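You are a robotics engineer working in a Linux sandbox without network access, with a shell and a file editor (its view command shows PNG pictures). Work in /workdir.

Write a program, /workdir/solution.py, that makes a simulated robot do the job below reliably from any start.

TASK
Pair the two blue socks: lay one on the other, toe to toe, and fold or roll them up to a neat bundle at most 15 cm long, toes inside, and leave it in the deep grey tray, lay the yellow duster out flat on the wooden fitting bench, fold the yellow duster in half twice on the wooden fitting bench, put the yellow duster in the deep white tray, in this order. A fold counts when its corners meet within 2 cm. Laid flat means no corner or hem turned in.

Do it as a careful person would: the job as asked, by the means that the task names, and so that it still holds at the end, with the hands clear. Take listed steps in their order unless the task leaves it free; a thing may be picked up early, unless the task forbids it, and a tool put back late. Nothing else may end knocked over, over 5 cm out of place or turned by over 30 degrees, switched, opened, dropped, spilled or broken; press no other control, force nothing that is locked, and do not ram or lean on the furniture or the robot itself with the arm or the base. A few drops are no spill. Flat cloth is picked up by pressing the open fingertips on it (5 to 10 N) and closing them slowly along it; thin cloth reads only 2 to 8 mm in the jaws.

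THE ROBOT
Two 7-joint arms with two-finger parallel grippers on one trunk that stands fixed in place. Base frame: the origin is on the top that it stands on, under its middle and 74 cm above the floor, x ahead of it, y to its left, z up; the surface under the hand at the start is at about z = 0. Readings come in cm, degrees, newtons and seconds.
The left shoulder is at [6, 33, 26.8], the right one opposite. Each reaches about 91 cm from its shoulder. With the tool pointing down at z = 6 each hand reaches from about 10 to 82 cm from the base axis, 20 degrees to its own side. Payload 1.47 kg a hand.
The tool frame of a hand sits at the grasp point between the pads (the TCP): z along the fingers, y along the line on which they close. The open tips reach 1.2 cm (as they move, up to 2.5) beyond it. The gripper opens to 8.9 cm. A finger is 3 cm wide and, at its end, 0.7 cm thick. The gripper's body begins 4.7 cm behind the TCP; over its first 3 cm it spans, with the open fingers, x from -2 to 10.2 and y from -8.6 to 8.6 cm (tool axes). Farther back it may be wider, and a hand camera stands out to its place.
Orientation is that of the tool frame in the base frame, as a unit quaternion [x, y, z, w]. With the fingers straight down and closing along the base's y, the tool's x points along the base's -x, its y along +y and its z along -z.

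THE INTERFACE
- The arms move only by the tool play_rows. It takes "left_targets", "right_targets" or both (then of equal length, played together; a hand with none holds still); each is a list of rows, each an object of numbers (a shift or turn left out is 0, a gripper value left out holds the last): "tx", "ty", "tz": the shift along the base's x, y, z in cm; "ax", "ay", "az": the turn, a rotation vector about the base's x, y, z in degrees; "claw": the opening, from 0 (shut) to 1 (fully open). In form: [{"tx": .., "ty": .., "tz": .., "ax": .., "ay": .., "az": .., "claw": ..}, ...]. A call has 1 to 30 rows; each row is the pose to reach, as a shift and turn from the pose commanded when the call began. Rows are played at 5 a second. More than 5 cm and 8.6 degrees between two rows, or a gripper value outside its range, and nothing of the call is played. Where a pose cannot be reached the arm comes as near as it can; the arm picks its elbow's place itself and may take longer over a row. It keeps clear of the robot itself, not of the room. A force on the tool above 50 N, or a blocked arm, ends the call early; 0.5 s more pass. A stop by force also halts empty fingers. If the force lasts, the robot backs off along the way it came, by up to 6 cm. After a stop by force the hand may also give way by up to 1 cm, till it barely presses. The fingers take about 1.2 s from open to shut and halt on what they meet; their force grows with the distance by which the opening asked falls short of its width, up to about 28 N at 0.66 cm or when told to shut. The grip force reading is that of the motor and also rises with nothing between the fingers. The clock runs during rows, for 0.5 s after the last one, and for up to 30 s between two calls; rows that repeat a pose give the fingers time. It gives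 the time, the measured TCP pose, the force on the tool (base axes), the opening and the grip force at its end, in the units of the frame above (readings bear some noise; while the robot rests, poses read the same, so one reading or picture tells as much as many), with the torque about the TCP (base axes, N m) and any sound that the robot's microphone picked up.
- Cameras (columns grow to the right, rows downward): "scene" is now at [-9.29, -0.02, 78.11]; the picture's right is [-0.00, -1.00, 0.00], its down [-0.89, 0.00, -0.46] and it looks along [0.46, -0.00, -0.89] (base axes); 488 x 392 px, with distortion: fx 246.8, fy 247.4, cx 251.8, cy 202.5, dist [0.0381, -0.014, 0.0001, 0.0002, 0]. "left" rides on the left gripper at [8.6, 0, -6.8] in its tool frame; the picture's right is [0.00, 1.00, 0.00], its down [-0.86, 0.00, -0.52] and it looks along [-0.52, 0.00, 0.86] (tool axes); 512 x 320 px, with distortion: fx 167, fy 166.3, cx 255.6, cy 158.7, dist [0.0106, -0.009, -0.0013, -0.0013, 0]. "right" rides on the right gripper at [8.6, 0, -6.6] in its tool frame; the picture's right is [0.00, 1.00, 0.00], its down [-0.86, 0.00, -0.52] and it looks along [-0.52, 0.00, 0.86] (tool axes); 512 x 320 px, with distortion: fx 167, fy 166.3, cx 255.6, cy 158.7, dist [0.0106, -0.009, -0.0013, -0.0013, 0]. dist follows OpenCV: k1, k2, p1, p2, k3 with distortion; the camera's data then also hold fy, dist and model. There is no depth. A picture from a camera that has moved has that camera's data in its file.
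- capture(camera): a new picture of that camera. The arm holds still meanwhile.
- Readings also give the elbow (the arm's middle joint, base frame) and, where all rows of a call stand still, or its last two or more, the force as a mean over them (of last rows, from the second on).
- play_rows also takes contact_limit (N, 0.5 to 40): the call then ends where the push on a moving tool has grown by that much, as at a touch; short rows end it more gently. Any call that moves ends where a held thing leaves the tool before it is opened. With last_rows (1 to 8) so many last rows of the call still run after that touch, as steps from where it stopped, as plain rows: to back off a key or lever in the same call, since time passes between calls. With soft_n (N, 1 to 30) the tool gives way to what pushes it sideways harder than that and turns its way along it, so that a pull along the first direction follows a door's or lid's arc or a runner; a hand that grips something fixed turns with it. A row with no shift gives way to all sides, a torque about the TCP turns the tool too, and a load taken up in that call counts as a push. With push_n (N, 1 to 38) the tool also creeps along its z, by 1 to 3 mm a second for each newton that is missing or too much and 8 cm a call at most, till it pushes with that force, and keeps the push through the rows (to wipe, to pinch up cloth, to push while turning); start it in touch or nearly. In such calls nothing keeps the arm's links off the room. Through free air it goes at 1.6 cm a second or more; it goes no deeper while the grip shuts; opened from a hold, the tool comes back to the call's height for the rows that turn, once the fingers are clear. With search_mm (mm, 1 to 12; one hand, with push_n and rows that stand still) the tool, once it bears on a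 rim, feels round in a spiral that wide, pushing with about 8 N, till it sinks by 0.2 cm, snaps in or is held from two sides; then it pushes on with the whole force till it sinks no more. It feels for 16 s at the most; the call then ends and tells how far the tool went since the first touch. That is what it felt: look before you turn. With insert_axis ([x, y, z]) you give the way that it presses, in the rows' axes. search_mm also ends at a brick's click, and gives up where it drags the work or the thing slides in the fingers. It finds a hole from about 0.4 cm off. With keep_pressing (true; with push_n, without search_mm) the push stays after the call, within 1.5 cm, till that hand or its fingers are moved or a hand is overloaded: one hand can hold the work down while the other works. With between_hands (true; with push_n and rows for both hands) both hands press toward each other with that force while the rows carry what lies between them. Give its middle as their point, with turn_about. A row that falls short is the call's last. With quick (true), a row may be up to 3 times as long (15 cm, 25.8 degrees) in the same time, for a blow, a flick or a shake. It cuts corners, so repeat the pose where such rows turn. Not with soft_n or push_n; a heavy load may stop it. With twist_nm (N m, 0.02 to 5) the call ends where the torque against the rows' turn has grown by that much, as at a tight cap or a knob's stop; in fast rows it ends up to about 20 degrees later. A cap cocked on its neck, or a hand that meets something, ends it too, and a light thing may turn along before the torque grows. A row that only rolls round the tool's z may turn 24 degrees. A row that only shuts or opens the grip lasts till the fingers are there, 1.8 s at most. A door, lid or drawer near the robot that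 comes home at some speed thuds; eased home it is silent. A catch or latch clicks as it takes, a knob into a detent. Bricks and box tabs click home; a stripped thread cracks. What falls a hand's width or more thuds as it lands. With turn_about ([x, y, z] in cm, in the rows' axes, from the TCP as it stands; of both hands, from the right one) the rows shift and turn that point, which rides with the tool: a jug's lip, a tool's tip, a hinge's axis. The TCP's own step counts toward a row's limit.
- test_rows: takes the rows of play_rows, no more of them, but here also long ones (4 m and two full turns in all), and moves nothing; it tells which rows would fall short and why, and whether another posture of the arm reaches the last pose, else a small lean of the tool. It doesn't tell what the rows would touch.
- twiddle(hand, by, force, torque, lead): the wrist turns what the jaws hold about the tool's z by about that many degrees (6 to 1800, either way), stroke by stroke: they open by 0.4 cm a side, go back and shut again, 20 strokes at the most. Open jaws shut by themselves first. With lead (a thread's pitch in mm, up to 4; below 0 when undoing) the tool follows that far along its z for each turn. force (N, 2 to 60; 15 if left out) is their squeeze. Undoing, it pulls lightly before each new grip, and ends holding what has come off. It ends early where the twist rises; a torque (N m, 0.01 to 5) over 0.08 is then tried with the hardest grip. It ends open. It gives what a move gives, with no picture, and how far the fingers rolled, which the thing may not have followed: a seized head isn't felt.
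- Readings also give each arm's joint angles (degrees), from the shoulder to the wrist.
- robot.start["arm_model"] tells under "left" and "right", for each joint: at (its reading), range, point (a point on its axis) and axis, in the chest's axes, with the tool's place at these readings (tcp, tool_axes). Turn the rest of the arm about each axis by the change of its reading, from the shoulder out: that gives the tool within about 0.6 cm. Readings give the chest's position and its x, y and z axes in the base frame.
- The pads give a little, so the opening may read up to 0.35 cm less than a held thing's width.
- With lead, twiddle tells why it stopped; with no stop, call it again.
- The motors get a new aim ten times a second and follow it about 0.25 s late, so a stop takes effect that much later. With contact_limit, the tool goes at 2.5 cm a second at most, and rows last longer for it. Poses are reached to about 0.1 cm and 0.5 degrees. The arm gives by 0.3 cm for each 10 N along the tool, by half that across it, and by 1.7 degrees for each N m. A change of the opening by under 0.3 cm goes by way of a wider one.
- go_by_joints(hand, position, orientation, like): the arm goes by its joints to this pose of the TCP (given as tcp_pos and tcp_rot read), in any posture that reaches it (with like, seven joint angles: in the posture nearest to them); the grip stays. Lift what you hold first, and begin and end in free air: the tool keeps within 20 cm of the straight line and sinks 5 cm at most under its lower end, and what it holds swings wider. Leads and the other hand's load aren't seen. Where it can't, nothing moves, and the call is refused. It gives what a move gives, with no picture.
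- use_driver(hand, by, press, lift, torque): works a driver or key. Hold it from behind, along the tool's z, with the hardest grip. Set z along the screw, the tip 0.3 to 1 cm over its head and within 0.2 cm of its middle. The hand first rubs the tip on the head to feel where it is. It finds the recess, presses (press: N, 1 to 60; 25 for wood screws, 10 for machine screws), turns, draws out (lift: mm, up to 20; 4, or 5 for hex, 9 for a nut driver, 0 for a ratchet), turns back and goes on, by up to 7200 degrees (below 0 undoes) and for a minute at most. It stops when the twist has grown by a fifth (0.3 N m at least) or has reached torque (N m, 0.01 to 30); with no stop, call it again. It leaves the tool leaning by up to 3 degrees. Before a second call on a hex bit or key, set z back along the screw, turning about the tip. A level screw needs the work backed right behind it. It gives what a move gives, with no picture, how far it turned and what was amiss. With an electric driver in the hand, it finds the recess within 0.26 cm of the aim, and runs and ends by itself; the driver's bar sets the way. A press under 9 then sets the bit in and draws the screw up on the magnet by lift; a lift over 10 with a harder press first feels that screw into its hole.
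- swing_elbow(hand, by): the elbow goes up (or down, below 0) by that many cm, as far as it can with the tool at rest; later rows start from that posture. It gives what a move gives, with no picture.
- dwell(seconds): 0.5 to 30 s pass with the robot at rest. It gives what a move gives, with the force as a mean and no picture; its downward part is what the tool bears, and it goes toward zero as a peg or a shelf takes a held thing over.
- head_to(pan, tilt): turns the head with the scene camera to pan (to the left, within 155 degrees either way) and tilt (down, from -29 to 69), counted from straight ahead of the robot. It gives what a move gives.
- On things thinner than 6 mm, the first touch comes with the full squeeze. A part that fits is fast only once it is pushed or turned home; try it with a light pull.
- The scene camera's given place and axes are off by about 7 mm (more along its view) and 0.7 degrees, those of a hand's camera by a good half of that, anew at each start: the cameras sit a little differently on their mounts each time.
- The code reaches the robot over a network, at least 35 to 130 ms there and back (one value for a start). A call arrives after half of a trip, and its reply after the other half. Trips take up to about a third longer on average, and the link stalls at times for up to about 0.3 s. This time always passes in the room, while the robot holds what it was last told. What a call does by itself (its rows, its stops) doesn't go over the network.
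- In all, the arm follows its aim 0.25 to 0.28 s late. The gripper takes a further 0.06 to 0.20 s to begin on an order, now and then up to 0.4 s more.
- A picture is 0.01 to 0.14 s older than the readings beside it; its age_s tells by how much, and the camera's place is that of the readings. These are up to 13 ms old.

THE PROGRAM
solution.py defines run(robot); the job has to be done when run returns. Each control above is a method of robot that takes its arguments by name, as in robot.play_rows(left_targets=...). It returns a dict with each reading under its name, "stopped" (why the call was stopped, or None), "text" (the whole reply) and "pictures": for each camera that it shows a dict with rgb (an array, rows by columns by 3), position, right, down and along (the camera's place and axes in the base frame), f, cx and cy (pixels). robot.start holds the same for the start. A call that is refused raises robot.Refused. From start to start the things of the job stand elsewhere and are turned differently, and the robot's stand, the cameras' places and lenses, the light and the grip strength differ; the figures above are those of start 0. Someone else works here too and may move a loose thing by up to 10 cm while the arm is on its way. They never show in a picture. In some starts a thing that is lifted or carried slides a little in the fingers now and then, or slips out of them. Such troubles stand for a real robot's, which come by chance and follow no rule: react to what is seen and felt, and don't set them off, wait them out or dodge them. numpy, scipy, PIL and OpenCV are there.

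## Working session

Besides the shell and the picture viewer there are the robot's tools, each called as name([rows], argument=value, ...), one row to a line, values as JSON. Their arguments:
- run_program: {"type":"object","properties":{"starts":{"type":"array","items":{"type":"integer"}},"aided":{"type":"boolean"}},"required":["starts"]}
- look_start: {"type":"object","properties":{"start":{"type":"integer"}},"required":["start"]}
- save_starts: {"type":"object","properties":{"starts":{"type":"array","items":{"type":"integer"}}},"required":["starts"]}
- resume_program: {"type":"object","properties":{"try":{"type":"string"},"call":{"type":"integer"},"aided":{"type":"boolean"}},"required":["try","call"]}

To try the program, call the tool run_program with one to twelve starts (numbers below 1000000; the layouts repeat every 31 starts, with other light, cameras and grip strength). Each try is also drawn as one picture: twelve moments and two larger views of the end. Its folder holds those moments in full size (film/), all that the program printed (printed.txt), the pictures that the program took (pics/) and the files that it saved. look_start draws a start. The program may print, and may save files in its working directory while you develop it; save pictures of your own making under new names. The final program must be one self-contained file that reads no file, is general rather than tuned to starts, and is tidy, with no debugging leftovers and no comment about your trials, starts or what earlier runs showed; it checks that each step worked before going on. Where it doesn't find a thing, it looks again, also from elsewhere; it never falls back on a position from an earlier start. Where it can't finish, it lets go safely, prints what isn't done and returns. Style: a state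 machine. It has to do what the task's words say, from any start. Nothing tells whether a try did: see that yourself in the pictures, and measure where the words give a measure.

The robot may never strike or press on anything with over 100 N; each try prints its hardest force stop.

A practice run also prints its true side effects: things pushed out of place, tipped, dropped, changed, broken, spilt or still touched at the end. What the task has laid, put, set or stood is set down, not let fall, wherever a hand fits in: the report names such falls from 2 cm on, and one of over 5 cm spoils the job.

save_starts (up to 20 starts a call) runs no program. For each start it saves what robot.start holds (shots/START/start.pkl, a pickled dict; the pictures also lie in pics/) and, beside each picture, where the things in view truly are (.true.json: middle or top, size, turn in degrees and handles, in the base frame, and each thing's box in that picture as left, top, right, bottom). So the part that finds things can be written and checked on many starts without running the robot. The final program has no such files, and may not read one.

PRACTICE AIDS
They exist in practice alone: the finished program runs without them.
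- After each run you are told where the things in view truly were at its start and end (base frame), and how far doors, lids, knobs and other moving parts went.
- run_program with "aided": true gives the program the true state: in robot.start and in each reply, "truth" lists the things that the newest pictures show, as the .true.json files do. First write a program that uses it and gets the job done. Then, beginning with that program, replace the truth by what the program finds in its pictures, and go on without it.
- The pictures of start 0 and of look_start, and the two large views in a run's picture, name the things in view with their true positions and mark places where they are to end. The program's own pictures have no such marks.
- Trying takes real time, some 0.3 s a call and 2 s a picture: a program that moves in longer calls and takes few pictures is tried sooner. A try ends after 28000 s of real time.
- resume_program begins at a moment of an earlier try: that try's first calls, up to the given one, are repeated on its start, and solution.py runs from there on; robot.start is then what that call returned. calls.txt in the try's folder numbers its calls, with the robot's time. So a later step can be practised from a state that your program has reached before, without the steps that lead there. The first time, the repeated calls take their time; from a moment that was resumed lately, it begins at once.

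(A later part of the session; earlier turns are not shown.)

```bash
cd /workdir; cat src/d_plans.py
```

```text
# --------------------------------------------------------------------------------------------
# Plans for the duster
# --------------------------------------------------------------------------------------------

SIDE = 30.0                 # room to allow for the laid-out duster
RUN_UP = 5.0                # how far its hem is dragged when it is laid
HANG = 30.0                 # height at which it is held up
CORNER_JAWS = 4.0           # opening for a pinch at a corner
SIDE_IN = 1.2               # how far from the hem beside it a corner is pinched
SKEW = 1.15                 # by which the first fold is laid askew, since the outer layer needs more length in the second
SPRING_BACK = 0.7           # by which the first fold falls short when its crease runs along the duster's longer side
TWIST = 0.35                # by which the hand on the side that it is laid toward goes further, and the other less far
SWERVE = {True: np.array([-0.35, 0.8]), False: np.array([0.0, 0.1])}    # aim of the second fold, onward and toward the hems,
                                                                        # by whether its crease runs along the longer side
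SCOOP_ROOM = 5.2            # how far a hem has to be from a tray to be taken
RIM_ROOM = 0.5              # how far the gripper is to stay from a tray's walls


@dataclass
class Flap:
    """How layers of cloth are taken by their edge and let go again."""
    bite: float             # from the edge to the finger that presses on them
    top: float              # the most that they may stand over the bench
    press: float            # how far they are pressed down
    thickness: float        # in the shut jaws
    short: float = 0.0      # how far short of the edge's place the jaws stop
    height: float = 2.0     # of the fingertips when they let go
    lean: float = 0.0       # of the fingers then, back toward the crease
    jaws: float = 4.0       # the opening that lets go
    sink: float = 0.3       # by which the finger outside them is lower than the place where they were felt
    overhang: float = 0.5   # how far outside them it starts

    @property
    def opening(self):
        return self.bite + self.overhang

    def hanging(self, length):
        """How far something of a length hangs down from the jaws."""
        return length - self.bite + 1.0

    def grip(self, hand, edge, inward, side):
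        return unwound(hand, Pose(edge + inward * (self.bite - self.overhang) / 2, 0.0, heading(inward) + side))


FLAT = Flap(bite=4.5, top=1.0, press=0.3, thickness=0.6, short=4.25, height=1.8, jaws=4.5, overhang=0.8)
HALVED = Flap(bite=6.5, top=1.5, press=0.45, thickness=1.1, short=7.3, height=2.4, overhang=1.3)
QUARTERED = Flap(bite=5.5, top=3.6, press=0.4, thickness=1.4, height=2.4, jaws=5.0, sink=0.2, overhang=1.5)
TOES = Flap(bite=4.0, top=1.8, press=0.3, thickness=0.6, short=4.0, height=2.0, lean=30.0)
HEELS = Flap(bite=5.5, top=3.0, press=0.35, thickness=1.0, short=3.5, height=3.0, lean=20.0, sink=0.35)
BUNDLE = Flap(bite=8.0, top=4.0, press=0.5, thickness=1.8, height=2.2, sink=0.5)


def corner_grip(corner, toward, turn_side):
    """The pinch at a corner that closes across the hem which leads most nearly toward a heading."""
    hem = max((turned(corner.inward, a) for a in (-45, 45)), key=lambda leg: leg @ toward)
    close = np.sqrt(2) * corner.inward - hem
    return Pose(corner.xy + close * (CORNER_JAWS / 2 - 0.5) + hem * SIDE_IN, 0.0, heading(hem * turn_side))


def path_score(room, hand, grip, path):
    """How well one arm can pinch and then follow a path: zero at best."""
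    return 3 * min(room.margin(hand, grip, alone=True) - 1.0, 0.0) + room.ease_of({hand: grip}, {hand: path})


def upright_margin(room, hand, xy, axis):
    """The margin for pinching at points with the camera one way or the other along an axis."""
    return np.max([room.margin(hand, unwound(hand, Pose(xy, 0.0, heading(axis * side)))) for side in (-1, 1)], axis=0)


def carry_margin(room, hand, xy, z, axis):
    """The same for carrying, where the hand may lean at a small cost."""
    leans = [room.leaning(hand, unwound(hand, Pose(xy, z, heading(axis * side)))) for side in (-1, 1)]
    return np.max([np.minimum(margin, 1.0) - norm(lean) / 60 for lean, margin in leans], axis=0)


def pair_score(room, stages):
    """How well both arms can take the poses of a two-handed move. The first poses are pinches."""
    scores = []
    for number, poses in enumerate(stages):
        if number == 0:
            scores += [3 * np.minimum(room.margin(hand, pose), 1.0) - 3 for hand, pose in poses.items()]
        else:
            leans = {hand: room.leaning(hand, pose) for hand, pose in poses.items()}
            scores += [3 * np.minimum(margin, 0.0) - norm(lean) / 30 for lean, margin in leans.values()]
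            poses = {hand: replace(pose, lean=leans[hand][0]) for hand, pose in poses.items()}
        scores.append(np.minimum(room.apart(poses) - 3.0, 0.0))
    return np.min(np.broadcast_arrays(*scores), axis=0)


class Sites:
    """Places where both hands can lay the duster out and fold it, with a score for each."""

    def __init__(self, room, keep=500):
        x, y, angle = (v.ravel() for v in np.meshgrid(np.arange(10.0, 75.0, 2.0), np.arange(-45.0, 60.0, 2.0), np.arange(0.0, 360.0, 7.5)))
        centre, ahead = np.stack([x, y], -1), unit(angle)
        across = left_of(ahead) * np.sign(ahead[:, :1])
        use = (across[:, 1] > 0.45) & (room.free(centre) > SIDE / 2)
        centre, ahead, across = centre[use], ahead[use], across[use]
        rim = [(a, b) for a in np.linspace(-SIDE / 2 - RUN_UP / 2, SIDE / 2, 7) for b in np.linspace(-SIDE / 2, SIDE / 2, 7)]
        clear = np.min([room.free(centre + ahead * a + across * b) for a, b in rim], axis=0)
        use = clear > 1.0
        centre, ahead, across, clear = centre[use], ahead[use], across[use], clear[use]

        def both(margin, along, *z):
            return np.min([margin(room, hand, centre + ahead * along + across * SIGN[hand] * (SIDE / 2 - SIDE_IN), *z, across)
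                           for hand in HANDS], axis=0)

        def scoop_room(end):
            first, second = ([room.off_trays(centre + (ahead * along + across * side) * SIDE / 2) for side in (-aside, aside)]
                             for along, aside in ((end, 0.9), (-end / 2, 1.0)))
            return np.minimum(np.min(first, axis=0), np.max(second, axis=0)) - SCOOP_ROOM

        pinch = [both(upright_margin, end * (SIDE / 2 - 1.5)) for end in (1, -1)]
        reach = [both(carry_margin, end * (SIDE / 2 - 2.0), 1.0) for end in (1, -1)]
        lay = np.minimum(both(carry_margin, -SIDE / 2 - RUN_UP, HANG), reach[0])
        fold = np.maximum(np.min([pinch[0], reach[1], scoop_room(1)], axis=0), np.min([pinch[1], reach[0], scoop_room(-1)], axis=0))
        score = (3 * lay + 3 * np.minimum(fold, 1.0) + np.clip(pinch, -3.0, 2.5).sum(axis=0) / 2
                 + 0.7 * np.minimum(clear, 6.0) + 2 * across[:, 1])
        best = np.concatenate([np.nonzero(way)[0][np.argsort(-score[way])[:keep // 2]] for way in (ahead[:, 0] > 0, ahead[:, 0] <= 0)])
        self.centre, self.ahead, self.across = centre[best], ahead[best], across[best]
        self.score = score[best] - score.max(initial=-np.inf)


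@dataclass
class Spread:
    """How to take the duster by two corners and lay it out."""
    grips: dict
    turns: dict
    centre: np.ndarray
    ahead: np.ndarray
    across: np.ndarray
    height: float = HANG    # at which it is carried there

    def held(self, along, z, gap):
        return {hand: Pose(self.centre + self.ahead * along + self.across * SIGN[hand] * gap / 2, z, self.turns[hand]) for hand in HANDS}

    def hanging(self, gap):
        return self.held(-SIDE / 2 - RUN_UP, HANG, gap)

    def carry(self, grips):
        """The paths from the pinches to where the duster hangs."""
        hem = grips["left"].xy - grips["right"].xy
        gap, swing = norm(hem) - 1.0, wrap(heading(self.across) - heading(hem))
        hang, paths = self.hanging(gap), {hand: [] for hand in HANDS}
        for share, z in ((0.0, 3.0), (0.4, min(self.height, HANG - 5.0)), (0.7, self.height), (1.0, self.height), (1.0, HANG)):
            poses = {hand: grips[hand].toward(hang[hand], share) for hand in HANDS}
            middle = (poses["left"].xy + poses["right"].xy) / 2
            for hand in HANDS:
                paths[hand].append(Pose(middle + unit(heading(hem) + share * swing) * SIGN[hand] * gap / 2, z, poses[hand].turn))
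        return paths

    def lay(self, gap):
        """The paths that trail the hanging duster onto the bench."""
        start, end = -SIDE / 2 - RUN_UP, SIDE / 2 - 1.5
        steps = ((start + 3.0, HANG - 4.5), (end - 17.0, 17.0), (end - 3.0, 3.5), (end, 0.9))
        return {hand: [self.held(along, z, gap)[hand] for along, z in steps] for hand in HANDS}

    def ease(self, room):
        carry, lay, taut = self.carry(self.grips), self.lay(SIDE - 3.0), self.hanging(SIDE - 1.0)
        return room.ease_of(self.grips, {hand: [*carry[hand], taut[hand], *lay[hand]] for hand in HANDS}) - (HANG - self.height) / 10


def spreads(room, sites, corners, trust):
    """The most promising ways to lay the duster out by the corner for each hand, each as its rough
    score, the part of it that does not depend on the arms' reach, and the plan."""
    hem = direction(corners["left"].xy - corners["right"].xy)
    swing = wrap(heading(sites.across) - heading(hem))
    body = np.sign(cross(hem, corners["left"].inward + corners["right"].inward))
    flipped = body * cross(sites.across, sites.ahead) > 0
    for sides in ((-1, -1), (1, -1), (1, 1), (-1, 1)):
        grips = {hand: unwound(hand, corner_grip(corners[hand], -SIGN[hand] * hem, side)) for hand, side in zip(HANDS, sides)}
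        pinch = pair_score(room, [grips])
        if pinch < -4 or min(room.off_rims(grip, CORNER_JAWS) for grip in grips.values()) < 0:
            continue
        turns = {hand: wrap(heading(sites.across), grips[hand].turn + swing, 180.0) for hand in HANDS}
        ways = Spread(grips, turns, sites.centre, sites.ahead, sites.across)
        hang = ways.hanging(norm(grips["left"].xy - grips["right"].xy) - 1.0)
        halfway = {hand: replace(grips[hand].toward(hang[hand], 0.4), z=CLEAR) for hand in HANDS}
        merit = pinch + sites.score + trust - 4.0 * flipped - np.abs(swing) / 90 - norm(hang["left"].xy - grips["left"].xy) / 60
        score = merit + 2 * pair_score(room, [grips, halfway, hang, ways.held(SIDE / 2 - 1.5, 1.0, SIDE - 2 * SIDE_IN)])
        for i in np.argsort(-score)[:4]:
            yield score[i], merit[i], Spread(grips, {hand: turns[hand][i] for hand in HANDS}, sites.centre[i], sites.ahead[i], sites.across[i])


def plan_spread(room, sites, corners, doubtful):
    """The best way to lay the duster out by two corners that seem to share a hem; None if there is none.
    Corners near the doubtful points have been tried, and may be mere creases."""
    ways = []
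    for left, right in permutations([corner for corner in corners if corner.quality() > 0.2], 2):
        hem = left.xy - right.xy
        skew = max(abs(wrap(heading(left.inward) - heading(-hem))), abs(wrap(heading(right.inward) - heading(hem))))
        same_side = cross(hem, left.inward) * cross(hem, right.inward) > 0
        if 19 < norm(hem) < 33 and direction(hem)[1] > 0.1 and same_side and skew < 100:
            runs = (left.legs[1], right.legs[0]) if cross(hem, left.inward) < 0 else (left.legs[0], right.legs[1])
            trust = (10 * left.quality() * right.quality() + 3 * min(min(runs) / norm(hem), 1.0)
                     - 2 * sum(norm(corner.xy - xy) < 4.0 for corner in (left, right) for xy in doubtful))
            ways += spreads(room, sites, {"left": left, "right": right}, trust)
    plans = []
    for _, merit, plan in sorted(ways, key=lambda way: -way[0])[:8]:
        for height in (HANG, 22.0, 15.0):
            ease = replace(plan, height=height).ease(room)
            if ease > -3.5 and merit > -9.0:
                plans.append((merit + 2 * ease, replace(plan, height=height)))
                break
    return best(plans)[1] if plans else None


def fold_path(grip, goal, end_height, end_lean=0.0):
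    """The arc along which a pinched hem is carried over to a goal."""
    way = goal - grip.xy
    return [Pose(grip.xy + way * share, max(rise * norm(way), end_height + lift), grip.turn,
                 grip.lean * (1 - share) - direction(way) * end_lean * share)
            for share, rise, lift in ((0.03, 0.0, 1.5), (0.25, 0.28, 0.0), (0.5, 0.38, 0.0), (0.75, 0.28, 0.0), (0.95, 0.0, 2.0), (1.0, 0.0, 0.0))]


@dataclass
class Halving:
    """How both hands carry a hem over, and which way the second fold is to go after that."""
    over: np.ndarray
    second: np.ndarray
    grips: dict
    goals: dict
    targets: dict           # the corners on which the hem is to land
    half: Box


def plan_halving(room, corners):
    """The best way to make the first fold, with its score."""
    plans = []
    for i, order in product(range(4), (1, -1)):
        sources = dict(zip(HANDS, (corners[i].xy, corners[(i + 1) % 4].xy)[::order]))
        targets = dict(zip(HANDS, (corners[i - 1].xy, corners[(i + 2) % 4].xy)[::order]))
        hem, way = sources["left"] - sources["right"], sum(targets[hand] - sources[hand] for hand in HANDS) / 2
        over, inside = direction(way), {hand: -SIGN[hand] * direction(hem) * SIDE_IN for hand in HANDS}
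        if direction(hem)[1] < 0.2:
            continue
        half = Box(sum(targets.values()) / 2 - way / 4, heading(hem), np.array([norm(hem), norm(way) / 2]))
        onward, second = best((plan_flap(room, HALVED, half.centre - along / 2, direction(along), half.centre + along / 2)[0], direction(along))
                              for along in (hem, -hem))
        short = FLAT.short - SPRING_BACK * (norm(hem) > norm(way))
        goals = {hand: targets[hand] + inside[hand] - over * (short + TWIST * np.sign(inside[hand] @ second)) + second * SKEW for hand in HANDS}
        for sides in product((-90, 90), repeat=2):
            grips = {hand: FLAT.grip(hand, sources[hand] + inside[hand], over, side) for hand, side in zip(HANDS, sides)}
            paths = {hand: fold_path(grips[hand], goals[hand], FLAT.height) for hand in HANDS}
            rims = min(room.off_rims(grip, FLAT.opening) for grip in grips.values())
            score = pair_score(room, [grips] + [{hand: paths[hand][k] for hand in HANDS} for k in (2, -1)])
            plans.append((score + onward + 10 * min(rims - RIM_ROOM, 0.0), Halving(over, second, grips, goals, targets, half)))
    return best(plans)


def plan_flap(room, flap, edge, inward, place):
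    """The best way to carry an edge over to a place: its score, the hand, the grip and the goal."""
    plans, goal = [], place - direction(place - edge) * flap.short
    for hand, side in product(HANDS, (-90, 90)):
        grip = flap.grip(hand, edge, inward, side)
        rims = room.off_rims(replace(grip, lean=inward * 8.0), flap.opening)
        score = path_score(room, hand, grip, fold_path(grip, goal, flap.height, flap.lean)) + 10 * min(rims - RIM_ROOM, 0.0)
        plans.append((score - abs(grip.roll(hand)) / 300, hand, grip, goal))
    return best(plans)


def plan_drag(room, corner):
    """The best way to pull the duster along by a corner, so that it opens and comes to lie where
    both hands reach it: its score, the hand, the pinch and the pose at which the pull ends."""
    ends = Grid((40.0, 10.0), 48.0, 4.0).points.reshape(-1, 2)
    ends = ends[(room.free(ends) > 5.0) & (norm(ends - corner.xy) > 20.0)]
    length, way = norm(ends - corner.xy), direction(ends - corner.xy)
    tails = ends - 24.0 * way
    leftward = way[:, 1:] > 0
    reach = np.minimum(upright_margin(room, "left", np.where(leftward, ends, tails), way),
                       upright_margin(room, "right", np.where(leftward, tails, ends), way))
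    lying = np.min([room.free(ends - way * back) - width for back, width in ((0, 6), (8, 10), (16, 14), (24, 14))], axis=0)
    passing = np.min([room.off_obstacles(ends - way * length[:, None] * share) for share in np.linspace(0, 0.8, 9)], axis=0)
    score = (np.minimum(reach, 4.0) + 0.6 * np.minimum(lying, 0.0) + 0.3 * np.minimum(passing - 12.0, 0.0)
             - 1.5 * (way @ corner.inward) + 2 * np.abs(way[:, 1]) - np.abs(length - 38.0) / 12)
    plans = []
    for hand in HANDS:
        for leg, side in ((45, 1), (45, -1), (-45, 1), (-45, -1)):
            grip = unwound(hand, corner_grip(corner, turned(corner.inward, leg), side))
            end = Pose(ends, 1.0, grip.turn + wrap(heading(-way) - heading(corner.inward)))
            margins = [room.leaning(hand, replace(end, z=z), alone=True)[1] for z in (1.0, CLEAR)]
            total = score + 8 * (min(room.margin(hand, grip, alone=True), room.off_rims(grip, CORNER_JAWS), 0.5) + np.minimum(np.min(margins, axis=0), 0.5))
            plans.append((total.max() - abs(grip.roll(hand)) / 300, hand, grip, end.at(total.argmax())))
    return best(plans)


# --------------------------------------------------------------------------------------------
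# Plans for the socks and the trays
# --------------------------------------------------------------------------------------------

TOE_GRIP = (3.9, 2.7)       # back from the toe and toward the sole: the sock hangs straight from there
TOE_JAWS = 3.0
TOE_SHRINK = 0.6            # by which the pinch leaves a toe shorter
TOES_SHORT = 6.0            # how far short of the cuffs the toes are laid
TOES_ASIDE = 2.0            # and how far toward the heels' side


def hanging_path(grip, rise, place, lay):
    """Peels a sock off the bench along one heading, and lays it down along another with its held end at a place."""
    up = [(1, 4, 5), (9, 12, 15), (22, 25, 30), (32, 37, 45)]
    down = [(35, 37, 45), (35, 35.5, 45), (20, 21.5, 35), (7, 8.5, 25), (0, 1.2, 20)]
    return [Pose(start.xy + unit(way) * along, z, start.turn, unit(way) * lean)
            for start, way, steps in ((grip, rise, up), (place, lay, down)) for along, z, lean in steps]


@dataclass
class Stack:
    """How one hand lays the upper sock on the lower."""
    hand: str
    grip: Pose
    upper: Sock
    lower: Sock

    def path(self, grip):
        upper, lower = self.upper, self.lower
        place = Pose(lower.on_foot(*TOE_GRIP) + lower.foot * TOE_SHRINK, 0.0, grip.turn + wrap(heading(lower.chord) - heading(upper.chord)))
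        return hanging_path(grip, heading(upper.chord), place, heading(lower.chord))

    def cramped(self, room):
        """The socks whose toes lie too near a tray, each with the hand's lean there and the other sock."""
        ends = ((self.lower, 20.0, self.upper), (self.upper, 0.0, self.lower))
        return [(sock, lean, other) for sock, lean, other in ends if toe_room(room, sock, lean) < RIM_ROOM]


def plan_stack(room, socks):
    """The best way to lay one sock on the other."""
    plans = []
    for hand, side, (upper, lower) in product(HANDS, (-90, 90), (socks, socks[::-1])):
        plan = Stack(hand, unwound(hand, Pose(upper.on_foot(*TOE_GRIP), 0.0, heading(upper.chord) + side)), upper, lower)
        score = path_score(room, hand, plan.grip, plan.path(plan.grip)) + min(room.free(lower.shape.outline).min(), 6.0) / 2
        plans.append((score - abs(plan.grip.roll(hand)) / 300, plan))
    return best(plans)[1]


def plan_lay_out(room, end, inward, sock):
    """The best way to take a sock by an end and lay it out where it lay before: the hand, the pinch and the path."""
    plans = []
    for hand, side in product(HANDS, (-90, 90)):
        grip = unwound(hand, Pose(end + inward * 2.5, 0.0, heading(inward) + side))
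        place = Pose(sock.on_foot(*TOE_GRIP), 0.0, grip.turn + wrap(heading(sock.chord) - heading(inward)))
        path = hanging_path(grip, heading(inward), place, heading(sock.chord))
        plans.append((path_score(room, hand, grip, path) + 10 * min(room.off_rims(grip, TOE_JAWS), 0.0), hand, grip, path))
    return best(plans)[1:]


def toe_room(room, sock, lean, shift=np.zeros(2)):
    """How far the gripper is from the trays when it holds a sock's toe on the bench."""
    return room.off_rims(Pose(sock.on_foot(*TOE_GRIP) + shift, 0.0, heading(sock.chord) + 90, sock.chord * lean), TOE_JAWS)


def plan_draw(room, sock, lean, other):
    """The best way to draw a sock along by its cuff till its toe has room: the hand, the pinch and the shift."""
    shifts = (np.arange(2.0, 12.0)[:, None, None] * unit(heading(sock.chord) + np.arange(-30.0, 31.0, 5.0))).reshape(-1, 2)
    outlines = sock.shape.outline[::5] + shifts[:, None]
    score = (5 * np.minimum(toe_room(room, sock, lean, shifts - 0.5 * direction(shifts)), RIM_ROOM + 0.2) - norm(shifts) / 5
             + np.minimum(room.free(outlines).min(axis=1), 0.5) - np.abs(cross(sock.chord, shifts)) / 3
             + 2 * np.minimum(other.shape.distance(outlines).min(axis=1), 0.8))
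    plans = []
    for hand in HANDS:
        xy = sock.cuff - sock.leg * 2.5
        grip = room.within_reach(hand, Pose(xy, 0.0, heading(xy - SHOULDER[hand][:2])))
        total = score + 3 * np.minimum(room.leaning(hand, grip.shifted(shifts, 1.0), alone=True)[1], 0.0) + path_score(room, hand, grip, [grip])
        plans.append((total.max(), hand, grip, shifts[total.argmax()]))
    return best(plans)[1:]


def lay_path(place, inward, hanging):
    """Lowers what hangs from the jaws and draws it back, so that it comes to lie along inward from a place."""
    steps = ((hanging - 1.0, max(hanging + 2.5, 10.0)), (hanging - 1.0, hanging + 1.1), (max(hanging - 4.0, 0.4 * hanging), hanging - 0.5))
    return [*(replace(place, xy=place.xy + inward * ahead, z=z) for ahead, z in steps), place]


def plan_place(room, hand, tray, flap, size, side):
    """The best way to lay something that is held by an edge square in a tray: its score, the pose
    at which it is let go, and the way that it lies from there. size is its length and width."""
    slack = np.maximum((TRAY_SIDE - size) / 2 - 1.5, 0.0)
    along, across, angle, tilt = (v.ravel() for v in np.meshgrid(*(np.linspace(-1, 1, 5) * most for most in slack),
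                                                                 tray.angle + np.arange(4) * 90.0, np.arange(-20.0, 21.0, 5.0)))
    inward, turn = unit(angle), angle + side
    xy = tray.centre + inward * (along + flap.bite - (size[0] + flap.thickness) / 2)[:, None] + left_of(inward) * across[:, None]
    poses = unwound(hand, Pose(xy, flap.height, turn, unit(turn) * tilt[:, None]))
    margin = np.min([room.margin(hand, pose, alone=True) for pose in lay_path(poses, inward, flap.hanging(size[0]))], axis=0)
    rims = room.off_rims(poses.shifted(-inward * (flap.jaws - flap.thickness) / 2), flap.jaws)
    score = (3 * np.minimum(margin - 0.5, 0.0) + 5 * np.minimum(rims - RIM_ROOM, 0.0) - np.abs(tilt) / 10 - np.hypot(along + 0.8, across) / 3
             - np.abs(poses.roll(hand)) / 300)
    return score.max(), poses.at(score.argmax()), inward[score.argmax()]


def plan_stow(room, flap, edge, inward, size, tray):
    """The best way to take something by an edge to a tray: its score, the hand, the grip and the camera's side."""
    plans = []
    for hand, side in product(HANDS, (-90, 90)):
        grip = flap.grip(hand, edge, inward, side)
        rims = room.off_rims(replace(grip, lean=inward * 12.0), flap.opening)
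        score = (path_score(room, hand, grip, [grip.shifted(up=CLEAR)]) + 10 * min(rims - RIM_ROOM, 0.0)
                 + plan_place(room, hand, tray, flap, size, side)[0])
        plans.append((score - abs(grip.roll(hand)) / 300, hand, grip, side))
    return best(plans)


def plan_rest(room, hand, near, z):
    """The pose at a height over the clear place near a point on which a hand can best set cloth down."""
    xy = Grid(near, 60.0, 3.0).points.reshape(-1, 2)
    poses = Pose(xy, 1.0, heading(xy - SHOULDER[hand][:2]))
    margin = np.minimum(room.margin(hand, poses, alone=True), room.leaning(hand, replace(poses, z=z), alone=True)[1])
    return replace(poses.at(np.argmax(np.minimum(room.free(xy), 14.0) + 5 * np.minimum(margin, 0.5) - norm(xy - near) / 10)), z=z)
```

```bash
cd /workdir; cat src/c_arms.py src/z_run.py; cat dev/e23.py dev/lab.py dev/hooks.py dev/tail.py
```

```text
# --------------------------------------------------------------------------------------------
# Arms
# --------------------------------------------------------------------------------------------

PRESS = 0.45                # how far a pinch presses beyond the first touch
EMPTY = 0.15                # shut jaws that read less hold nothing


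class Arms:
    """Moves, pinches and looks with either hand or both. Paths are given as {hand: [Pose, ...]}."""

    def __init__(self, robot):
        self.robot = robot
        self.room = None
        self.reading = robot.start
        self.aim = {hand: self.measured(hand) for hand in HANDS}
        self.opening = {hand: OPEN for hand in HANDS}
        self.leeway = 0.0       # how much of the arms' safety margin may be used up
        self.mount_errors = {hand: [] for hand in HANDS}

    def measured(self, hand):
        return np.array(self.reading[hand + "_tcp_pos"], float), Rotation.from_quat(self.reading[hand + "_tcp_rot"])

    def joints(self, hand):
        return np.array(self.reading[hand + "_joint angles"], float)

    def arm(self, hand):
        return Arm.at_joints(hand, self.joints(hand))

    def force(self, hand):
        return np.array(self.reading.get(hand + "_mean force", self.reading[hand + "_ft_force"]), float)

    def width(self, hand):
        return float(self.reading[hand + "_gripper_width"])

    def holds(self, hand):
        return self.opening[hand] == 0.0

    def pose(self, hand):
        """The pose that a hand was told to take, with its turn counted the way that its wrist is wound."""
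        pose = Pose.of_tool(*self.aim[hand], self.opening[hand])
        return replace(pose, turn=wrap(pose.turn, pose.turn - pose.roll(hand) + SIGN[hand] * self.joints(hand)[6]))

    def poses(self):
        return {hand: self.pose(hand) for hand in HANDS}

    def move(self, control, goals, **arguments):
        """Calls one of the robot's controls and returns why it stopped short of the goals, if it did."""
        try:
            self.reading = control(**arguments)
        except self.robot.Refused as refusal:
            raise NoWay(f"a move was refused: {refusal}")
        stopped = self.reading["stopped"]
        for hand in set(HANDS) - set(goals):
            if norm(self.measured(hand)[0] - self.aim[hand][0]) > 0.8:
                self.aim[hand] = self.measured(hand)
        for hand, goal in goals.items():
            position, rotation = self.measured(hand)
            miss = norm(position - goal.tcp(self.opening[hand]))
            astray = stopped or miss > 0.8 or np.degrees((rotation * goal.rotation().inv()).magnitude()) > 3
            self.aim[hand] = (position, rotation) if astray else (goal.tcp(self.opening[hand]), goal.rotation())
            if miss > 2.0 and not stopped:
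                stopped = f"the {hand} hand fell short"
        return stopped

    def play(self, rows, openings=None, **options):
        """Plays rows of poses, as many for each hand, with the jaws' opening for each row if it is to
        change. Returns why they were stopped, if they were."""
        def row(hand, pose, opening):
            position, rotation = self.aim[hand]
            values = (*(pose.tcp(opening) - position), *(pose.rotation() * rotation.inv()).as_rotvec(degrees=True), opening / OPEN)
            return dict(zip(("tx", "ty", "tz", "ax", "ay", "az", "claw"), map(float, values)))

        rows = {hand: list(zip(poses, repeat(self.opening[hand]) if openings is None else openings)) for hand, poses in rows.items()}
        for first in range(0, len(next(iter(rows.values()))), 30):
            part = {hand: steps[first:first + 30] for hand, steps in rows.items()}
            targets = {hand + "_targets": [row(hand, *step) for step in steps] for hand, steps in part.items()}
            self.opening.update({hand: steps[-1][1] for hand, steps in part.items()})
            stopped = self.move(self.robot.play_rows, {hand: steps[-1][0] for hand, steps in part.items()}, **targets, **options)
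            if stopped:
                return stopped
        return None

    def steer(self, rows, **options):
        """Plays rows as far as they keep the arms clear, and sets elbows right on the way where they drift."""
        stalls = 0
        while stalls < 3:
            counts = {hand: self.safe_rows(hand, rows[hand], alone=len(rows) == 1) for hand in rows}
            count = min(counts.values())
            stopped = self.play({hand: rows[hand][:count] for hand in rows}, **options)
            rows, stalls = {hand: rows[hand][count:] for hand in rows}, 1 if count else stalls + 1
            if stopped or not any(rows.values()):
                return stopped
            for hand in rows:
                if counts[hand] == count and stalls < 3:
                    self.set_elbow(hand, self.room.swivel[hand] + (stalls - 1) * SWIVEL / 2)
        raise NoWay("an arm would touch something")

    def safe_rows(self, hand, rows, alone):
        """How many of the rows can be played before the elbow has to be set right."""
        postures = follow(hand, self.joints(hand), rows, self.opening[hand])
        arm, unclear = Arm.at_joints(hand, postures), ~self.clear(hand, postures, alone)
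        drift = np.abs(arm.swivel() - self.room.swivel[hand])
        if not unclear.any() and drift.max() < max(drift[0] + 3.0, 22.0):
            return len(rows)
        return np.argmax(np.r_[unclear, True] | np.r_[False, (drift > 10.0) & (arm.tip[:, 2] > 2.5)])

    def set_elbow(self, hand, swivel):
        """Brings an elbow to a swivel, in steps so small that the hand stays where it is."""
        pose = self.pose(hand)
        for _ in range(6):
            start, lack = self.joints(hand), swivel - self.arm(hand).swivel()
            if abs(lack) < 4.0:
                return
            between = swivel - lack + np.clip(lack, -13.0, 13.0)
            ends = self.room.postures(hand, replace(pose, swivel=between - self.room.swivel[hand]), self.opening[hand])
            step = min(ends - start, key=lambda step: np.abs(step).max())
            posture = follow(hand, start + step * min(25.0 / np.abs(step).max(), 1.0), [pose], self.opening[hand])[0]
            if np.abs(posture - start).max() > 35.0 or not self.clear(hand, sweep(start, posture), alone=True).all():
                return
            self.swing(hand, pose, posture)

    def glide(self, paths, step=4.4):
        """Moves through the poses, step cm a row at most. Both hands pass their poses together."""
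        stopped = self.steer(self.room.rows(self.poses(), paths, step))
        if stopped:
            raise Setback(stopped)

    def feel(self, goals, step, force):
        """Moves toward the goals until a hand meets that much resistance; tells whether one did."""
        stopped = self.steer(in_rows(self.poses(), {hand: [goal] for hand, goal in goals.items()}, step), contact_limit=force)
        if stopped and "as much as was asked" not in stopped:
            raise Setback(stopped)
        return bool(stopped)

    def clear(self, hand, postures, alone):
        """Which postures keep an arm off the walls, and if it moves alone also off the other arm."""
        now, then, other = self.arm(hand), Arm.at_joints(hand, postures), self.arm(OTHER[hand])
        off_other = then.gap(other) + self.leeway > min(now.gap(other) - 0.5, -3.0)
        off_walls = self.room.off_walls(then) + self.leeway > np.minimum(self.room.off_walls(now) - 0.2, -0.6)
        return off_walls.all(axis=-1) & (off_other | (not alone))

    def swing(self, hand, goal, posture):
        """Goes to a pose by the joints."""
        if not self.clear(hand, sweep(self.joints(hand), posture), alone=True).all():
            raise NoWay(f"the {hand} arm would touch something")
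        stopped = self.move(self.robot.go_by_joints, {hand: goal}, hand=hand, position=goal.tcp(self.opening[hand]).tolist(),
                            orientation=goal.rotation().as_quat().tolist(), like=posture.tolist())
        if stopped:
            raise Setback(stopped)

    def itinerary(self, legs):
        """How cramped it is to take the hands to poses one after the other, and the swings that do it."""
        joints, total, swings = {hand: self.joints(hand) for hand in HANDS}, 0.0, []
        for hand, goal in legs:
            ends = self.room.postures(hand, goal, self.opening[hand])
            if norm(Arm.at_joints(hand, ends[0]).centres - Arm.at_joints(hand, joints[hand]).centres).max() > 1.5:
                cramp, way = self.room.route(hand, joints[hand], ends, Arm.at_joints(OTHER[hand], joints[OTHER[hand]]))
                swings += [(hand, Arm.at_joints(hand, stop).pose(self.opening[hand]), stop) for stop in way[:-1]] + [(hand, goal, way[-1])]
                total, joints[hand] = total + cramp, way[-1]
        return total, swings

    def travel(self, goals, openings=()):
        """Takes hands through free air to their goals, one after the other, and a hand without one home."""
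        goals = {hand: self.room.within_reach(hand, replace(goal, z=max(goal.z, CLEAR))) for hand, goal in goals.items()}
        goals, jaws = {**self.room.home, **goals}, {**self.opening, **dict(openings)}
        rising = {hand: [replace(now, z=max(now.z, CLEAR))] for hand, now in self.poses().items()
                  if now.z < CLEAR - 1.5 or jaws[hand] != self.opening[hand]}
        if rising:
            self.opening.update(jaws)
            self.glide(rising)
        plans = []
        for by_home, (first, second) in product((0, 1), OTHER.items()):
            plans.append(self.itinerary([(second, self.room.home[second])] * by_home + [(first, goals[first]), (second, goals[second])]))
            if plans[-1][0] < 3 * STOP:
                break
        for hand, goal, posture in min(plans, key=lambda plan: plan[0])[1]:
            try:
                self.swing(hand, goal, posture)
            except NoWay:
                self.glide({hand: [unwound(hand, goal)]})

    def run_jaws(self, poses, openings):
        stopped = self.play(poses, openings)
        if stopped:
            raise Setback(stopped)

    def set_jaws(self, poses, opening, rest=1):
        """Slowly opens or closes the jaws with the fingertips kept at their height, then rests for some rows."""
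        now = min(max(self.width(hand) for hand in poses), OPEN)
        openings = [*np.linspace(now, opening, 2 + int(abs(opening - now) / 0.9)), *[opening] * rest]
        self.run_jaws({hand: [pose] * len(openings) for hand, pose in poses.items()}, openings)

    def touch(self, grips, top):
        """Lowers the fingertips onto cloth that is no higher than top; returns how high each hand met it."""
        self.glide({hand: [replace(grip, z=top + 0.3)] for hand, grip in grips.items()}, 3.0)
        heights = {}
        for hand, grip in grips.items():
            self.feel({hand: replace(grip, z=-0.3)}, 0.4, 3.5)
            heights[hand] = Pose.of_tool(*self.measured(hand), self.opening[hand]).z
        return heights

    def pinch(self, grips, top, press=PRESS):
        """Presses the open fingertips on cloth and closes them along it."""
        heights = self.touch(grips, top)
        self.set_jaws({hand: replace(grip, z=max(heights[hand] - press, 0.03)) for hand, grip in grips.items()}, 0.0, rest=2)
        self.check_hold(grips)

    def scoop(self, grips, inward, flap):
        """Takes layers of cloth by their edge: one fingertip presses them down and stays, while the
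        other sweeps the edge in along the bench."""
        heights = self.touch(grips, flap.top)

        def pose(hand, width):
            tilt = min(np.degrees(np.arcsin(np.clip((heights[hand] - flap.sink) / (width + FINGER_END), 0.0, 1.0))), 22.0)
            return by_finger(grips[hand].xy + inward * flap.opening / 2, heights[hand] - flap.press, inward, grips[hand].turn, tilt, width)

        widths = [*np.linspace(flap.opening, flap.thickness, 2 + int((flap.opening - flap.thickness) / 0.4)), *[flap.thickness] * 4]
        down = in_rows(self.poses(), {hand: [pose(hand, flap.opening)] * 2 for hand in grips}, 0.5)
        self.run_jaws(down, None)
        self.run_jaws({hand: [pose(hand, width) for width in widths] for hand in grips}, widths[:-4] + [0.0] * 4)
        self.check_hold(grips)

    def check_hold(self, hands):
        for hand in hands:
            if self.width(hand) < EMPTY:
                raise Setback(f"the {hand} hand holds nothing")

    def let_go(self, hands, opening):
        poses = {hand: self.pose(hand) for hand in hands}
        self.set_jaws(poses, opening)
        self.glide({hand: [pose.shifted(up=3), pose.shifted(up=8)] for hand, pose in poses.items()}, 2.7)

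    def open_from(self, hand, still, opening):
        """Opens the jaws so that the finger on one side stays where it is."""
        pose, now = self.pose(hand), self.width(hand)
        across = pose.axes()[1] * np.sign(pose.axes()[1][:2] @ still)
        widths = [*np.linspace(now, opening, 2 + int((opening - now) / 0.6)), opening]
        self.run_jaws({hand: [pose.shifted(across[:2] * (now - width) / 2, across[2] * (now - width) / 2) for width in widths]}, widths)

    def scene(self, pan, tilt=66.0):
        self.move(self.robot.head_to, {}, pan=pan, tilt=tilt)
        return self.picture("scene")

    def picture(self, camera):
        view = View(self.robot.capture(camera=camera)["pictures"][camera])
        if camera != "scene":
            self.correct(view, camera)
            view.block(self.arm(OTHER[camera]))
            for base in SHOULDER.values():
                view.block(Balls([[*base[:2], z] for z in (3, 9, 15, 21, 27)], [6.0, 6.0, 6.5, 8.5, 10.0]))
        if self.room:
            view.balance(self.room.bench)
        return view

    def correct(self, view, hand):
        tcp, rotation = self.measured(hand)
        if self.opening[hand] > 2.5:
            error = view.mount_error(tcp, rotation, self.width(hand))
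            if error is not None:
                self.mount_errors[hand].append(error)
        if self.mount_errors[hand]:
            view.position = view.position + rotation.apply(np.median(self.mount_errors[hand], axis=0))
        view.block_fingers(tcp, rotation, self.width(hand))

    def lookouts(self, hand, box):
        """The best poses from which a hand's camera has a box on the bench in view, clear of its fingers, each with its cost."""
        height, slant, roll = (v.ravel() for v in np.meshgrid((36.0, 44.0), np.arange(-24.0, 33.0, 8.0), np.arange(-135.0, 136.0, 22.5)))
        now, outward = self.pose(hand), direction(box.centre - SHOULDER[hand][:2])
        turn = heading(outward) + roll
        poses = Pose(np.zeros(2), 0.0, turn, unit(turn) * 13.0 + outward * slant[:, None])
        camera = raised(box.centre - outward * (height * np.tan(np.radians(slant)))[:, None], height)
        tool = np.stack(poses.axes(), -2)
        tip = camera - poses.tcp(OPEN) - CAMERA_IN_TOOL @ tool
        poses = replace(poses, xy=tip[:, :2], z=tip[:, 2])
        right, down, along = np.einsum("ct,ntb,nmb->cnm", CAMERA_AXES, tool, raised(box.corners(), 0.0) - camera[:, None])
        cut = np.max([np.abs(right) - 1.4 * along, -down - 0.88 * along, down - 0.13 * along], axis=(0, 2))
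        costs = (np.maximum(cut, 0.0) + height / 8 + np.abs(slant) / 4 + np.abs(turn - now.turn) / 90 + norm(poses.xy - now.xy) / 40
                 - 100 * np.minimum(self.room.margin(hand, poses, alone=True) - 1.5, 0.0))
        return [(costs[i], hand, poses.at(i)) for i in np.argsort(costs)[:4]]

    def look(self, box):
        """A picture of a part of the bench from above; by the hand that is holding something, if one is."""
        holding = [hand for hand in HANDS if self.holds(hand)]
        least, choice = np.inf, None
        for cost, hand, pose in sorted(chain(*(self.lookouts(hand, box) for hand in holding or HANDS)), key=lambda option: option[0]):
            if cost + 2 * STOP < least:
                ends = self.room.postures(hand, pose, OPEN)
                cost += 2 * self.room.route(hand, self.joints(hand), ends, self.room.idle[OTHER[hand]])[0]
                least, choice = min((least, choice), (cost, (hand, pose)), key=lambda option: option[0])
        hand, pose = choice
        self.travel({hand: pose, OTHER[hand]: self.room.aside(OTHER[hand], box, self.room.arm(hand, pose))}, {} if holding else {hand: OPEN})
        return self.picture(hand)


def run(robot):
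    job = Job(robot)
    state, attempts, setbacks = job.survey, Counter(), []
    while state:
        name = state.__name__
        attempts[name] += 1
        if attempts[name] > ATTEMPTS.get(name, np.inf) or len(setbacks) > SETBACKS:
            print(f"Giving up at {name}." + (f" Last setback: {setbacks[-1]}." if setbacks else ""))
            break
        try:
            state = state()
            job.arms.leeway = 0.0
        except (Setback, ValueError) as setback:
            setbacks.append(setback)
            if isinstance(setback, NoWay) and state == job.inspection:
                job.arms.leeway = min(job.arms.leeway + 1.0, 3.0)
            job.put_down()
            state = job.inspection
    undone = [*STEPS[job.done:], *dict.fromkeys(job.flaws)]
    print("Not done: " + "; ".join(undone) + "." if undone else "The job is done.")
REL=0; RZ=2.4; CAP=500; STOW=()
_release=Job.release
def release(J,hand,flap,inward):
    A=J.arms
    if flap is not HALVED or REL==0: return _release(J,hand,flap,inward)
    A.open_from(hand,-inward,flap.jaws); p=replace(A.pose(hand),lean=np.zeros(2))
    far=max([a for a in np.arange(0,7.6,0.5) if J.room.off_rims(replace(p.shifted(inward*a),z=RZ),flap.jaws)>0.3],default=0.); log('SWEEP',far)
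    e=replace(p.shifted(inward*far),z=RZ); A.glide({hand:[replace(p.shifted(inward*min(far,2.)),z=RZ),e]},1.2); log('SWEPT F',A.force(hand))
    A.glide({hand:[e.shifted(up=4),e.shifted(up=9)]},2.)
Job.release=release
_sc=Job.sight_corner; LASTSC=[]
def sight_corner(J,hand,turn,corner):
    s=_sc(J,hand,turn,corner); LASTSC.append((hand,J.arms.pose(hand),corner+s)); log('SIGHT',(corner+s).round(2).tolist(),s.round(1).tolist()); return s
Job.sight_corner=sight_corner
def close(J,tag,same):
    note(tag); A=J.arms
    if same: h,p,_=LASTSC[-2]
    else:
        u,v=frame(J); c=J.shapes[0].tip(u,v); turns=np.arange(-180,180,15.); opts=[]
        for h in HANDS:
            P=unwound(h,Pose(c-unit(turns)*8.6,CLEAR,turns)); s=np.minimum(J.room.margin(h,P,alone=True),.5)-np.abs(turns-A.pose(h).turn)/300-norm(A.pose(h).xy-c)/100; opts.append((s.max(),h,P.at(s.argmax())))
        _,h,p=best(opts)
    A.travel({h:p}); A.picture(h)
def main(r):
    global FRESH_STARTS
    Q=eval(open('/workdir/dev/plan.txt').read())[START]; setvar(Q); FRESH_STARTS=0; n=[0]
    def survey(J):
        R,b=known_room(); J.room=J.arms.room=R; J.places['duster']=b; J.arms.travel({})
        if len(R.trays)<2: J.find_trays()
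        J.find_tray=lambda n:R.trays[n]
        return J.inspect_duster
    if not Q.get('FULL'): Job.survey=survey
    Job.accept=lambda J,shape: shape.area<2.6*J.halving.half.size.prod()/2**len(J.folds)
    def again(J):
        if r.t>CAP-175: return None
        J.corners=J.shapes[0].corners(); J.__dict__.pop('order',0); return J.peel_duster
    def force(J,nxt):
        try:
            if nxt==J.stow_duster and LAST[0]=='fold_in_quarter':
                n[0]+=1; report(J,r,f'f2 R{REL} '+('S' if 2*J.halving.half.size[1]>J.halving.half.size[0] else 'L'),False); close(J,'check2',True)
                if n[0] not in STOW and r.t<CAP-175: return again(J)
            elif LAST[0]=='stow_duster' and len(J.folds)==2:
                report(J,r,f'stow j{QUARTERED.jaws} b{QUARTERED.bite}',False); close(J,'check3',False)
                if nxt is None: return again(J)
        except Setback as e: log('SETBACK',e); J.put_down(); return None
        return None if r.t>CAP else nxt
    FORCE[0]=force; real_run(r)
def look(J,tag='look'):
    note(tag); J.shapes=J.find('duster'); return J.shapes[0]
def frame(J):
    sh=J.shapes[0]; v,u=(unit(wrap(sh.box.angle,heading(f),90.)) for f in J.folds); J.folds=[v,u]; return u,v
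def report(J,r,tag,fresh=True):
    if fresh: look(J)
    u,v=frame(J); c=true_corners(r)
    if not hasattr(J,'order'):
        i=c[:,2].argmin(); s=1 if c[(i+1)%4,2]<c[i-1,2] else -1; J.order=[(i+s*k)%4 for k in range(4)]
    c=c[J.order]; e=c[1:,:2]-c[0,:2]; f=lambda a:','.join('%.1f'%x for x in a); top=[t for t in r.truth if 'duster' in t['name']][0]['top_z']
    m=norm(c[:,None,:2]-c[:,:2]).max()
    log('R',tag,'m%.1f'%m,'u',f(e@u),'v',f(e@v),'z',f(c[:,2]),'top',top,'size',f(J.shapes[0].extent(u)),'area',round(J.shapes[0].area)); return m
def one_hand(J,xy,turns,opening,leans=(np.zeros(2),),z=0.):
    opts=[]
    for h,t,l in product(HANDS,turns,leans):
        g=unwound(h,Pose(xy,z,t,l)); opts.append((min(J.room.margin(h,g,alone=True),1)+3*min(J.room.off_rims(g,opening),0.2)-norm(l)/100-abs(g.roll(h))/500-norm(J.arms.pose(h).xy-xy)/200-abs(J.arms.pose(h).turn-g.turn)/600,h,g))
    return best(opts)[1:]
def mid(J,r,way,off=(0,0),jaws=8.8,press=0.6,back=0.3,shut=0.,pace=0.9,wide=None,pics=True):
    A=J.arms; u,v=frame(J); sh=J.shapes[0]; d=direction(u*way[0]+v*way[1]); note('mid')
    h,g=one_hand(J,sh.box.centre+u*off[0]+v*off[1],[heading(d)+90,heading(d)-90],jaws); A.travel({h:g},{h:jaws}); z=A.touch({h:g},2.6)[h]; p=replace(g,z=max(z-press,0.03))
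    ws=[jaws,*np.linspace(jaws,shut,2+int(jaws/pace)),shut,shut]; A.run_jaws({h:[p]*len(ws)},ws); F=A.force(h)[2]; w=A.width(h); A.picture(h)
    A.glide({h:[p.shifted(up=2),p.shifted(up=12)]},1.5); A.picture(h); c=true_corners(r); w2=A.width(h)
    A.glide({h:[p.shifted(d*3,12),p.shifted(up=12)]},3.)
    z2=A.touch({h:g},3.5)[h]; A.picture(h); A.set_jaws({h:replace(g,z=z2-back)},wide or jaws); A.picture(h); A.glide({h:[replace(g,z=4.),replace(g,z=11.)]},2.)
    log('MID z%.2f F%.0f w%.2f>%.2f z2 %.2f hang'%(z,F,w,w2,z2),c[J.order,2]); return report(J,r,f'mid{way}{off} j{jaws} p{press} b{back}')

import traceback, json
LAST=['']; FORCE=[None]; PEEK=[True]
STAGE={'stack_socks':1,'fold_toes':2,'fold_heels':3,'stow_socks':4,'fold_in_half':1,'fold_in_quarter':2,'stow_duster':3}
def hook(name):
    f=getattr(Job,name)
    def g(J):
        if name.startswith('inspect'): note(f'{name}{STAGE.get(LAST[0],0) if (name[8:]=="socks")==("sock" in LAST[0] or LAST[0] in("fold_toes","fold_heels")) else 0}')
        else: note(name); LAST[0]=name
        t=time.process_time()
        try: nxt=f(J)
        except Exception as e:
            log('SETBACK',e)
            if not isinstance(e,Setback): log(traceback.format_exc())
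            raise
        log('CPU %.1f'%(time.process_time()-t))
        if name=='survey' and 'truth' in J.arms.robot.start:
            R=known_room()[0]; log('ROOM',J.room.wall_offsets-R.wall_offsets,[(k,round(float(norm(t.centre-R.trays[k].centre)),1)) for k,t in J.room.trays.items() if k in R.trays])
        if name=='inspect_duster' and J.spread and nxt==J.spread_duster: log('SPREAD',J.spread.centre,heading(J.spread.ahead),J.spread.height)
        if name.startswith('inspect') and FORCE[0]: nxt=FORCE[0](J,nxt)
        return nxt
    g.__name__=name; setattr(Job,name,g)
for _n in [*ATTEMPTS,'inspect_socks','inspect_duster']: hook(_n)
_find=Job.find
def find(J,name):
    S=_find(J,name)
    if name=='duster' and J.folds: log('AX',(S[0].box.centre.round(1).tolist(),round(float(S[0].box.angle),1),round(float(heading(J.folds[-1])),1),round(float(heading(J.folds[0])),1),*J.halving.half.size.round(1).tolist()))
    log('SEEN',[(round(s.area),s.box.size.round(1).tolist(),round(float(norm(s.outline[::3,None]-s.outline[::3]).max()),1)) for s in S]); return S
Job.find=find
_ft=Job.find_tray
def find_tray(J,name):
    old=NOTE[0]; NOTE[0]='tray'
    try: t=_ft(J,name)
    finally: NOTE[0]=old
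    log('TRAY',name,t.centre.round(1),t.angle); return t
Job.find_tray=find_tray
_scoop,_open=Arms.scoop,Arms.open_from
def peek(): return PEEK[0] and any(k in NOTE[0] for k in('stow_duster','quarter','test'))
def scoop(A,grips,*a):
    _scoop(A,grips,*a); log('HELD',*[A.width(h) for h in grips])
    if peek(): A.picture(next(iter(grips)))
def open_from(A,hand,*a):
    if peek(): A.picture(hand)
    _open(A,hand,*a)
    if peek(): A.picture(hand)
Arms.scoop,Arms.open_from=scoop,open_from
def setvar(v):
    log('VAR',v)
    for k,x in v.items():
        if isinstance(x,dict): globals()[k].__dict__.update(x)
        else: globals()[k]=x
def known_room():
    o=json.load(open('/workdir/dev/rooms.json'))[str(START%31)]; B=lambda b:Box(V(*b[0]),b[1],V(*b[2]))
    R=Room(B(o['bench'])); R.trays={k:B(t) for k,t in o['trays'].items()}; return R,Box(V(*o['duster']),0.,V(24,24))
def true_corners(r): return V(*[t for t in r.truth if 'duster' in t['name']][0]['own_corners'])


# ---- development aids ----
import os, time
np.set_printoptions(precision=2, suppress=True, linewidth=200)
START = int(os.getcwd().split('start')[-1].split('_')[0])
def log(*a):
    with open('log.txt','a') as f: print(*a,file=f)
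class Spy:
    def __init__(s, robot):
        s.r=robot; s.start=robot.start; s.Refused=robot.Refused; s.n=0; s.truth=robot.start.get('truth'); s.t=0
    def __getattr__(s,name):
        def call(**k):
            t=time.time(); r=getattr(s.r,name)(**k); s.n+=1; s.t=r.get('time_s',s.t)
            hs=[h for h in HANDS if h+'_targets' in k or k.get('hand')==h]
            n=max([len(k.get(h+'_targets',[])) for h in HANDS])
            log(f"[{s.n}] {name} {n or ''} r{time.time()-t:.0f} t{r.get('time_s','')} {(r.get('stopped') or '')[:90]} {' '.join(r.get('pictures',{}))}", *[f"{h[0]} {r.get(h+'_tcp_pos')} F{r.get(h+'_ft_force')} w{r.get(h+'_gripper_width')} g{r.get(h+'_gripper_force')} E{np.round(r.get(h+'_elbow',0)).astype(int).tolist()} J{np.round(r.get(h+'_joint angles',0)).astype(int).tolist()} M{r.get(h+'_wrist_torque')}".replace(', ',',') for h in hs])
            if name=='go_by_joints': log('     like',np.round(k['like']).astype(int).tolist())
            s.live=r.get('truth')
            if name=='capture' and isinstance(r.get('truth'),list):
                s.truth=r['truth']
                for t in r['truth']:
                    if 'own_corners' in t and t['name'][:4] in WATCH: log('     T',t['name'][:4],t['own_corners'],'top',t['top_z'],'open',t['lies_open'])
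            return r
        return call
WATCH=['blue','yell']
_pic=Arms.picture
def _picture(self,camera):
    v=_pic(self,camera); v.tag=f'{self.robot.n:03d}'
    import pickle; os.makedirs('views',exist_ok=True)
    pickle.dump(dict(v.__dict__,rgb=np.clip(v.rgb+0.5,0,255).astype(np.uint8),blocked=np.packbits(v.blocked)),open(f'views/{v.tag}_{camera}_{NOTE[0]}.pkl','wb')); return v
Arms.picture=_picture
NOTE=['']
def note(t): NOTE[0]=t; log('==',t)
real_run=globals().get('run')
def run(robot):
    import traceback
    r=Spy(robot); log('start',START,time.ctime())
    try: main(r)
    except Exception as e: log(traceback.format_exc()); print('EXC',repr(e)[:100])
    log('end',time.ctime())
def V(*a): return np.array(a,float)

def true_room(T):
    b=[t for t in T if 'bench' in t['name']][0]; R=Room(Box(V(*b['top'][:2]),b['yaw'],V(134,78)))
    for t in T:
        if 'tray' in t['name']: R.trays[t['name'].split()[1]]=Box(V(*t.get('centre',t.get('top'))[:2]),t['yaw'],V(21,20))
    return R
```

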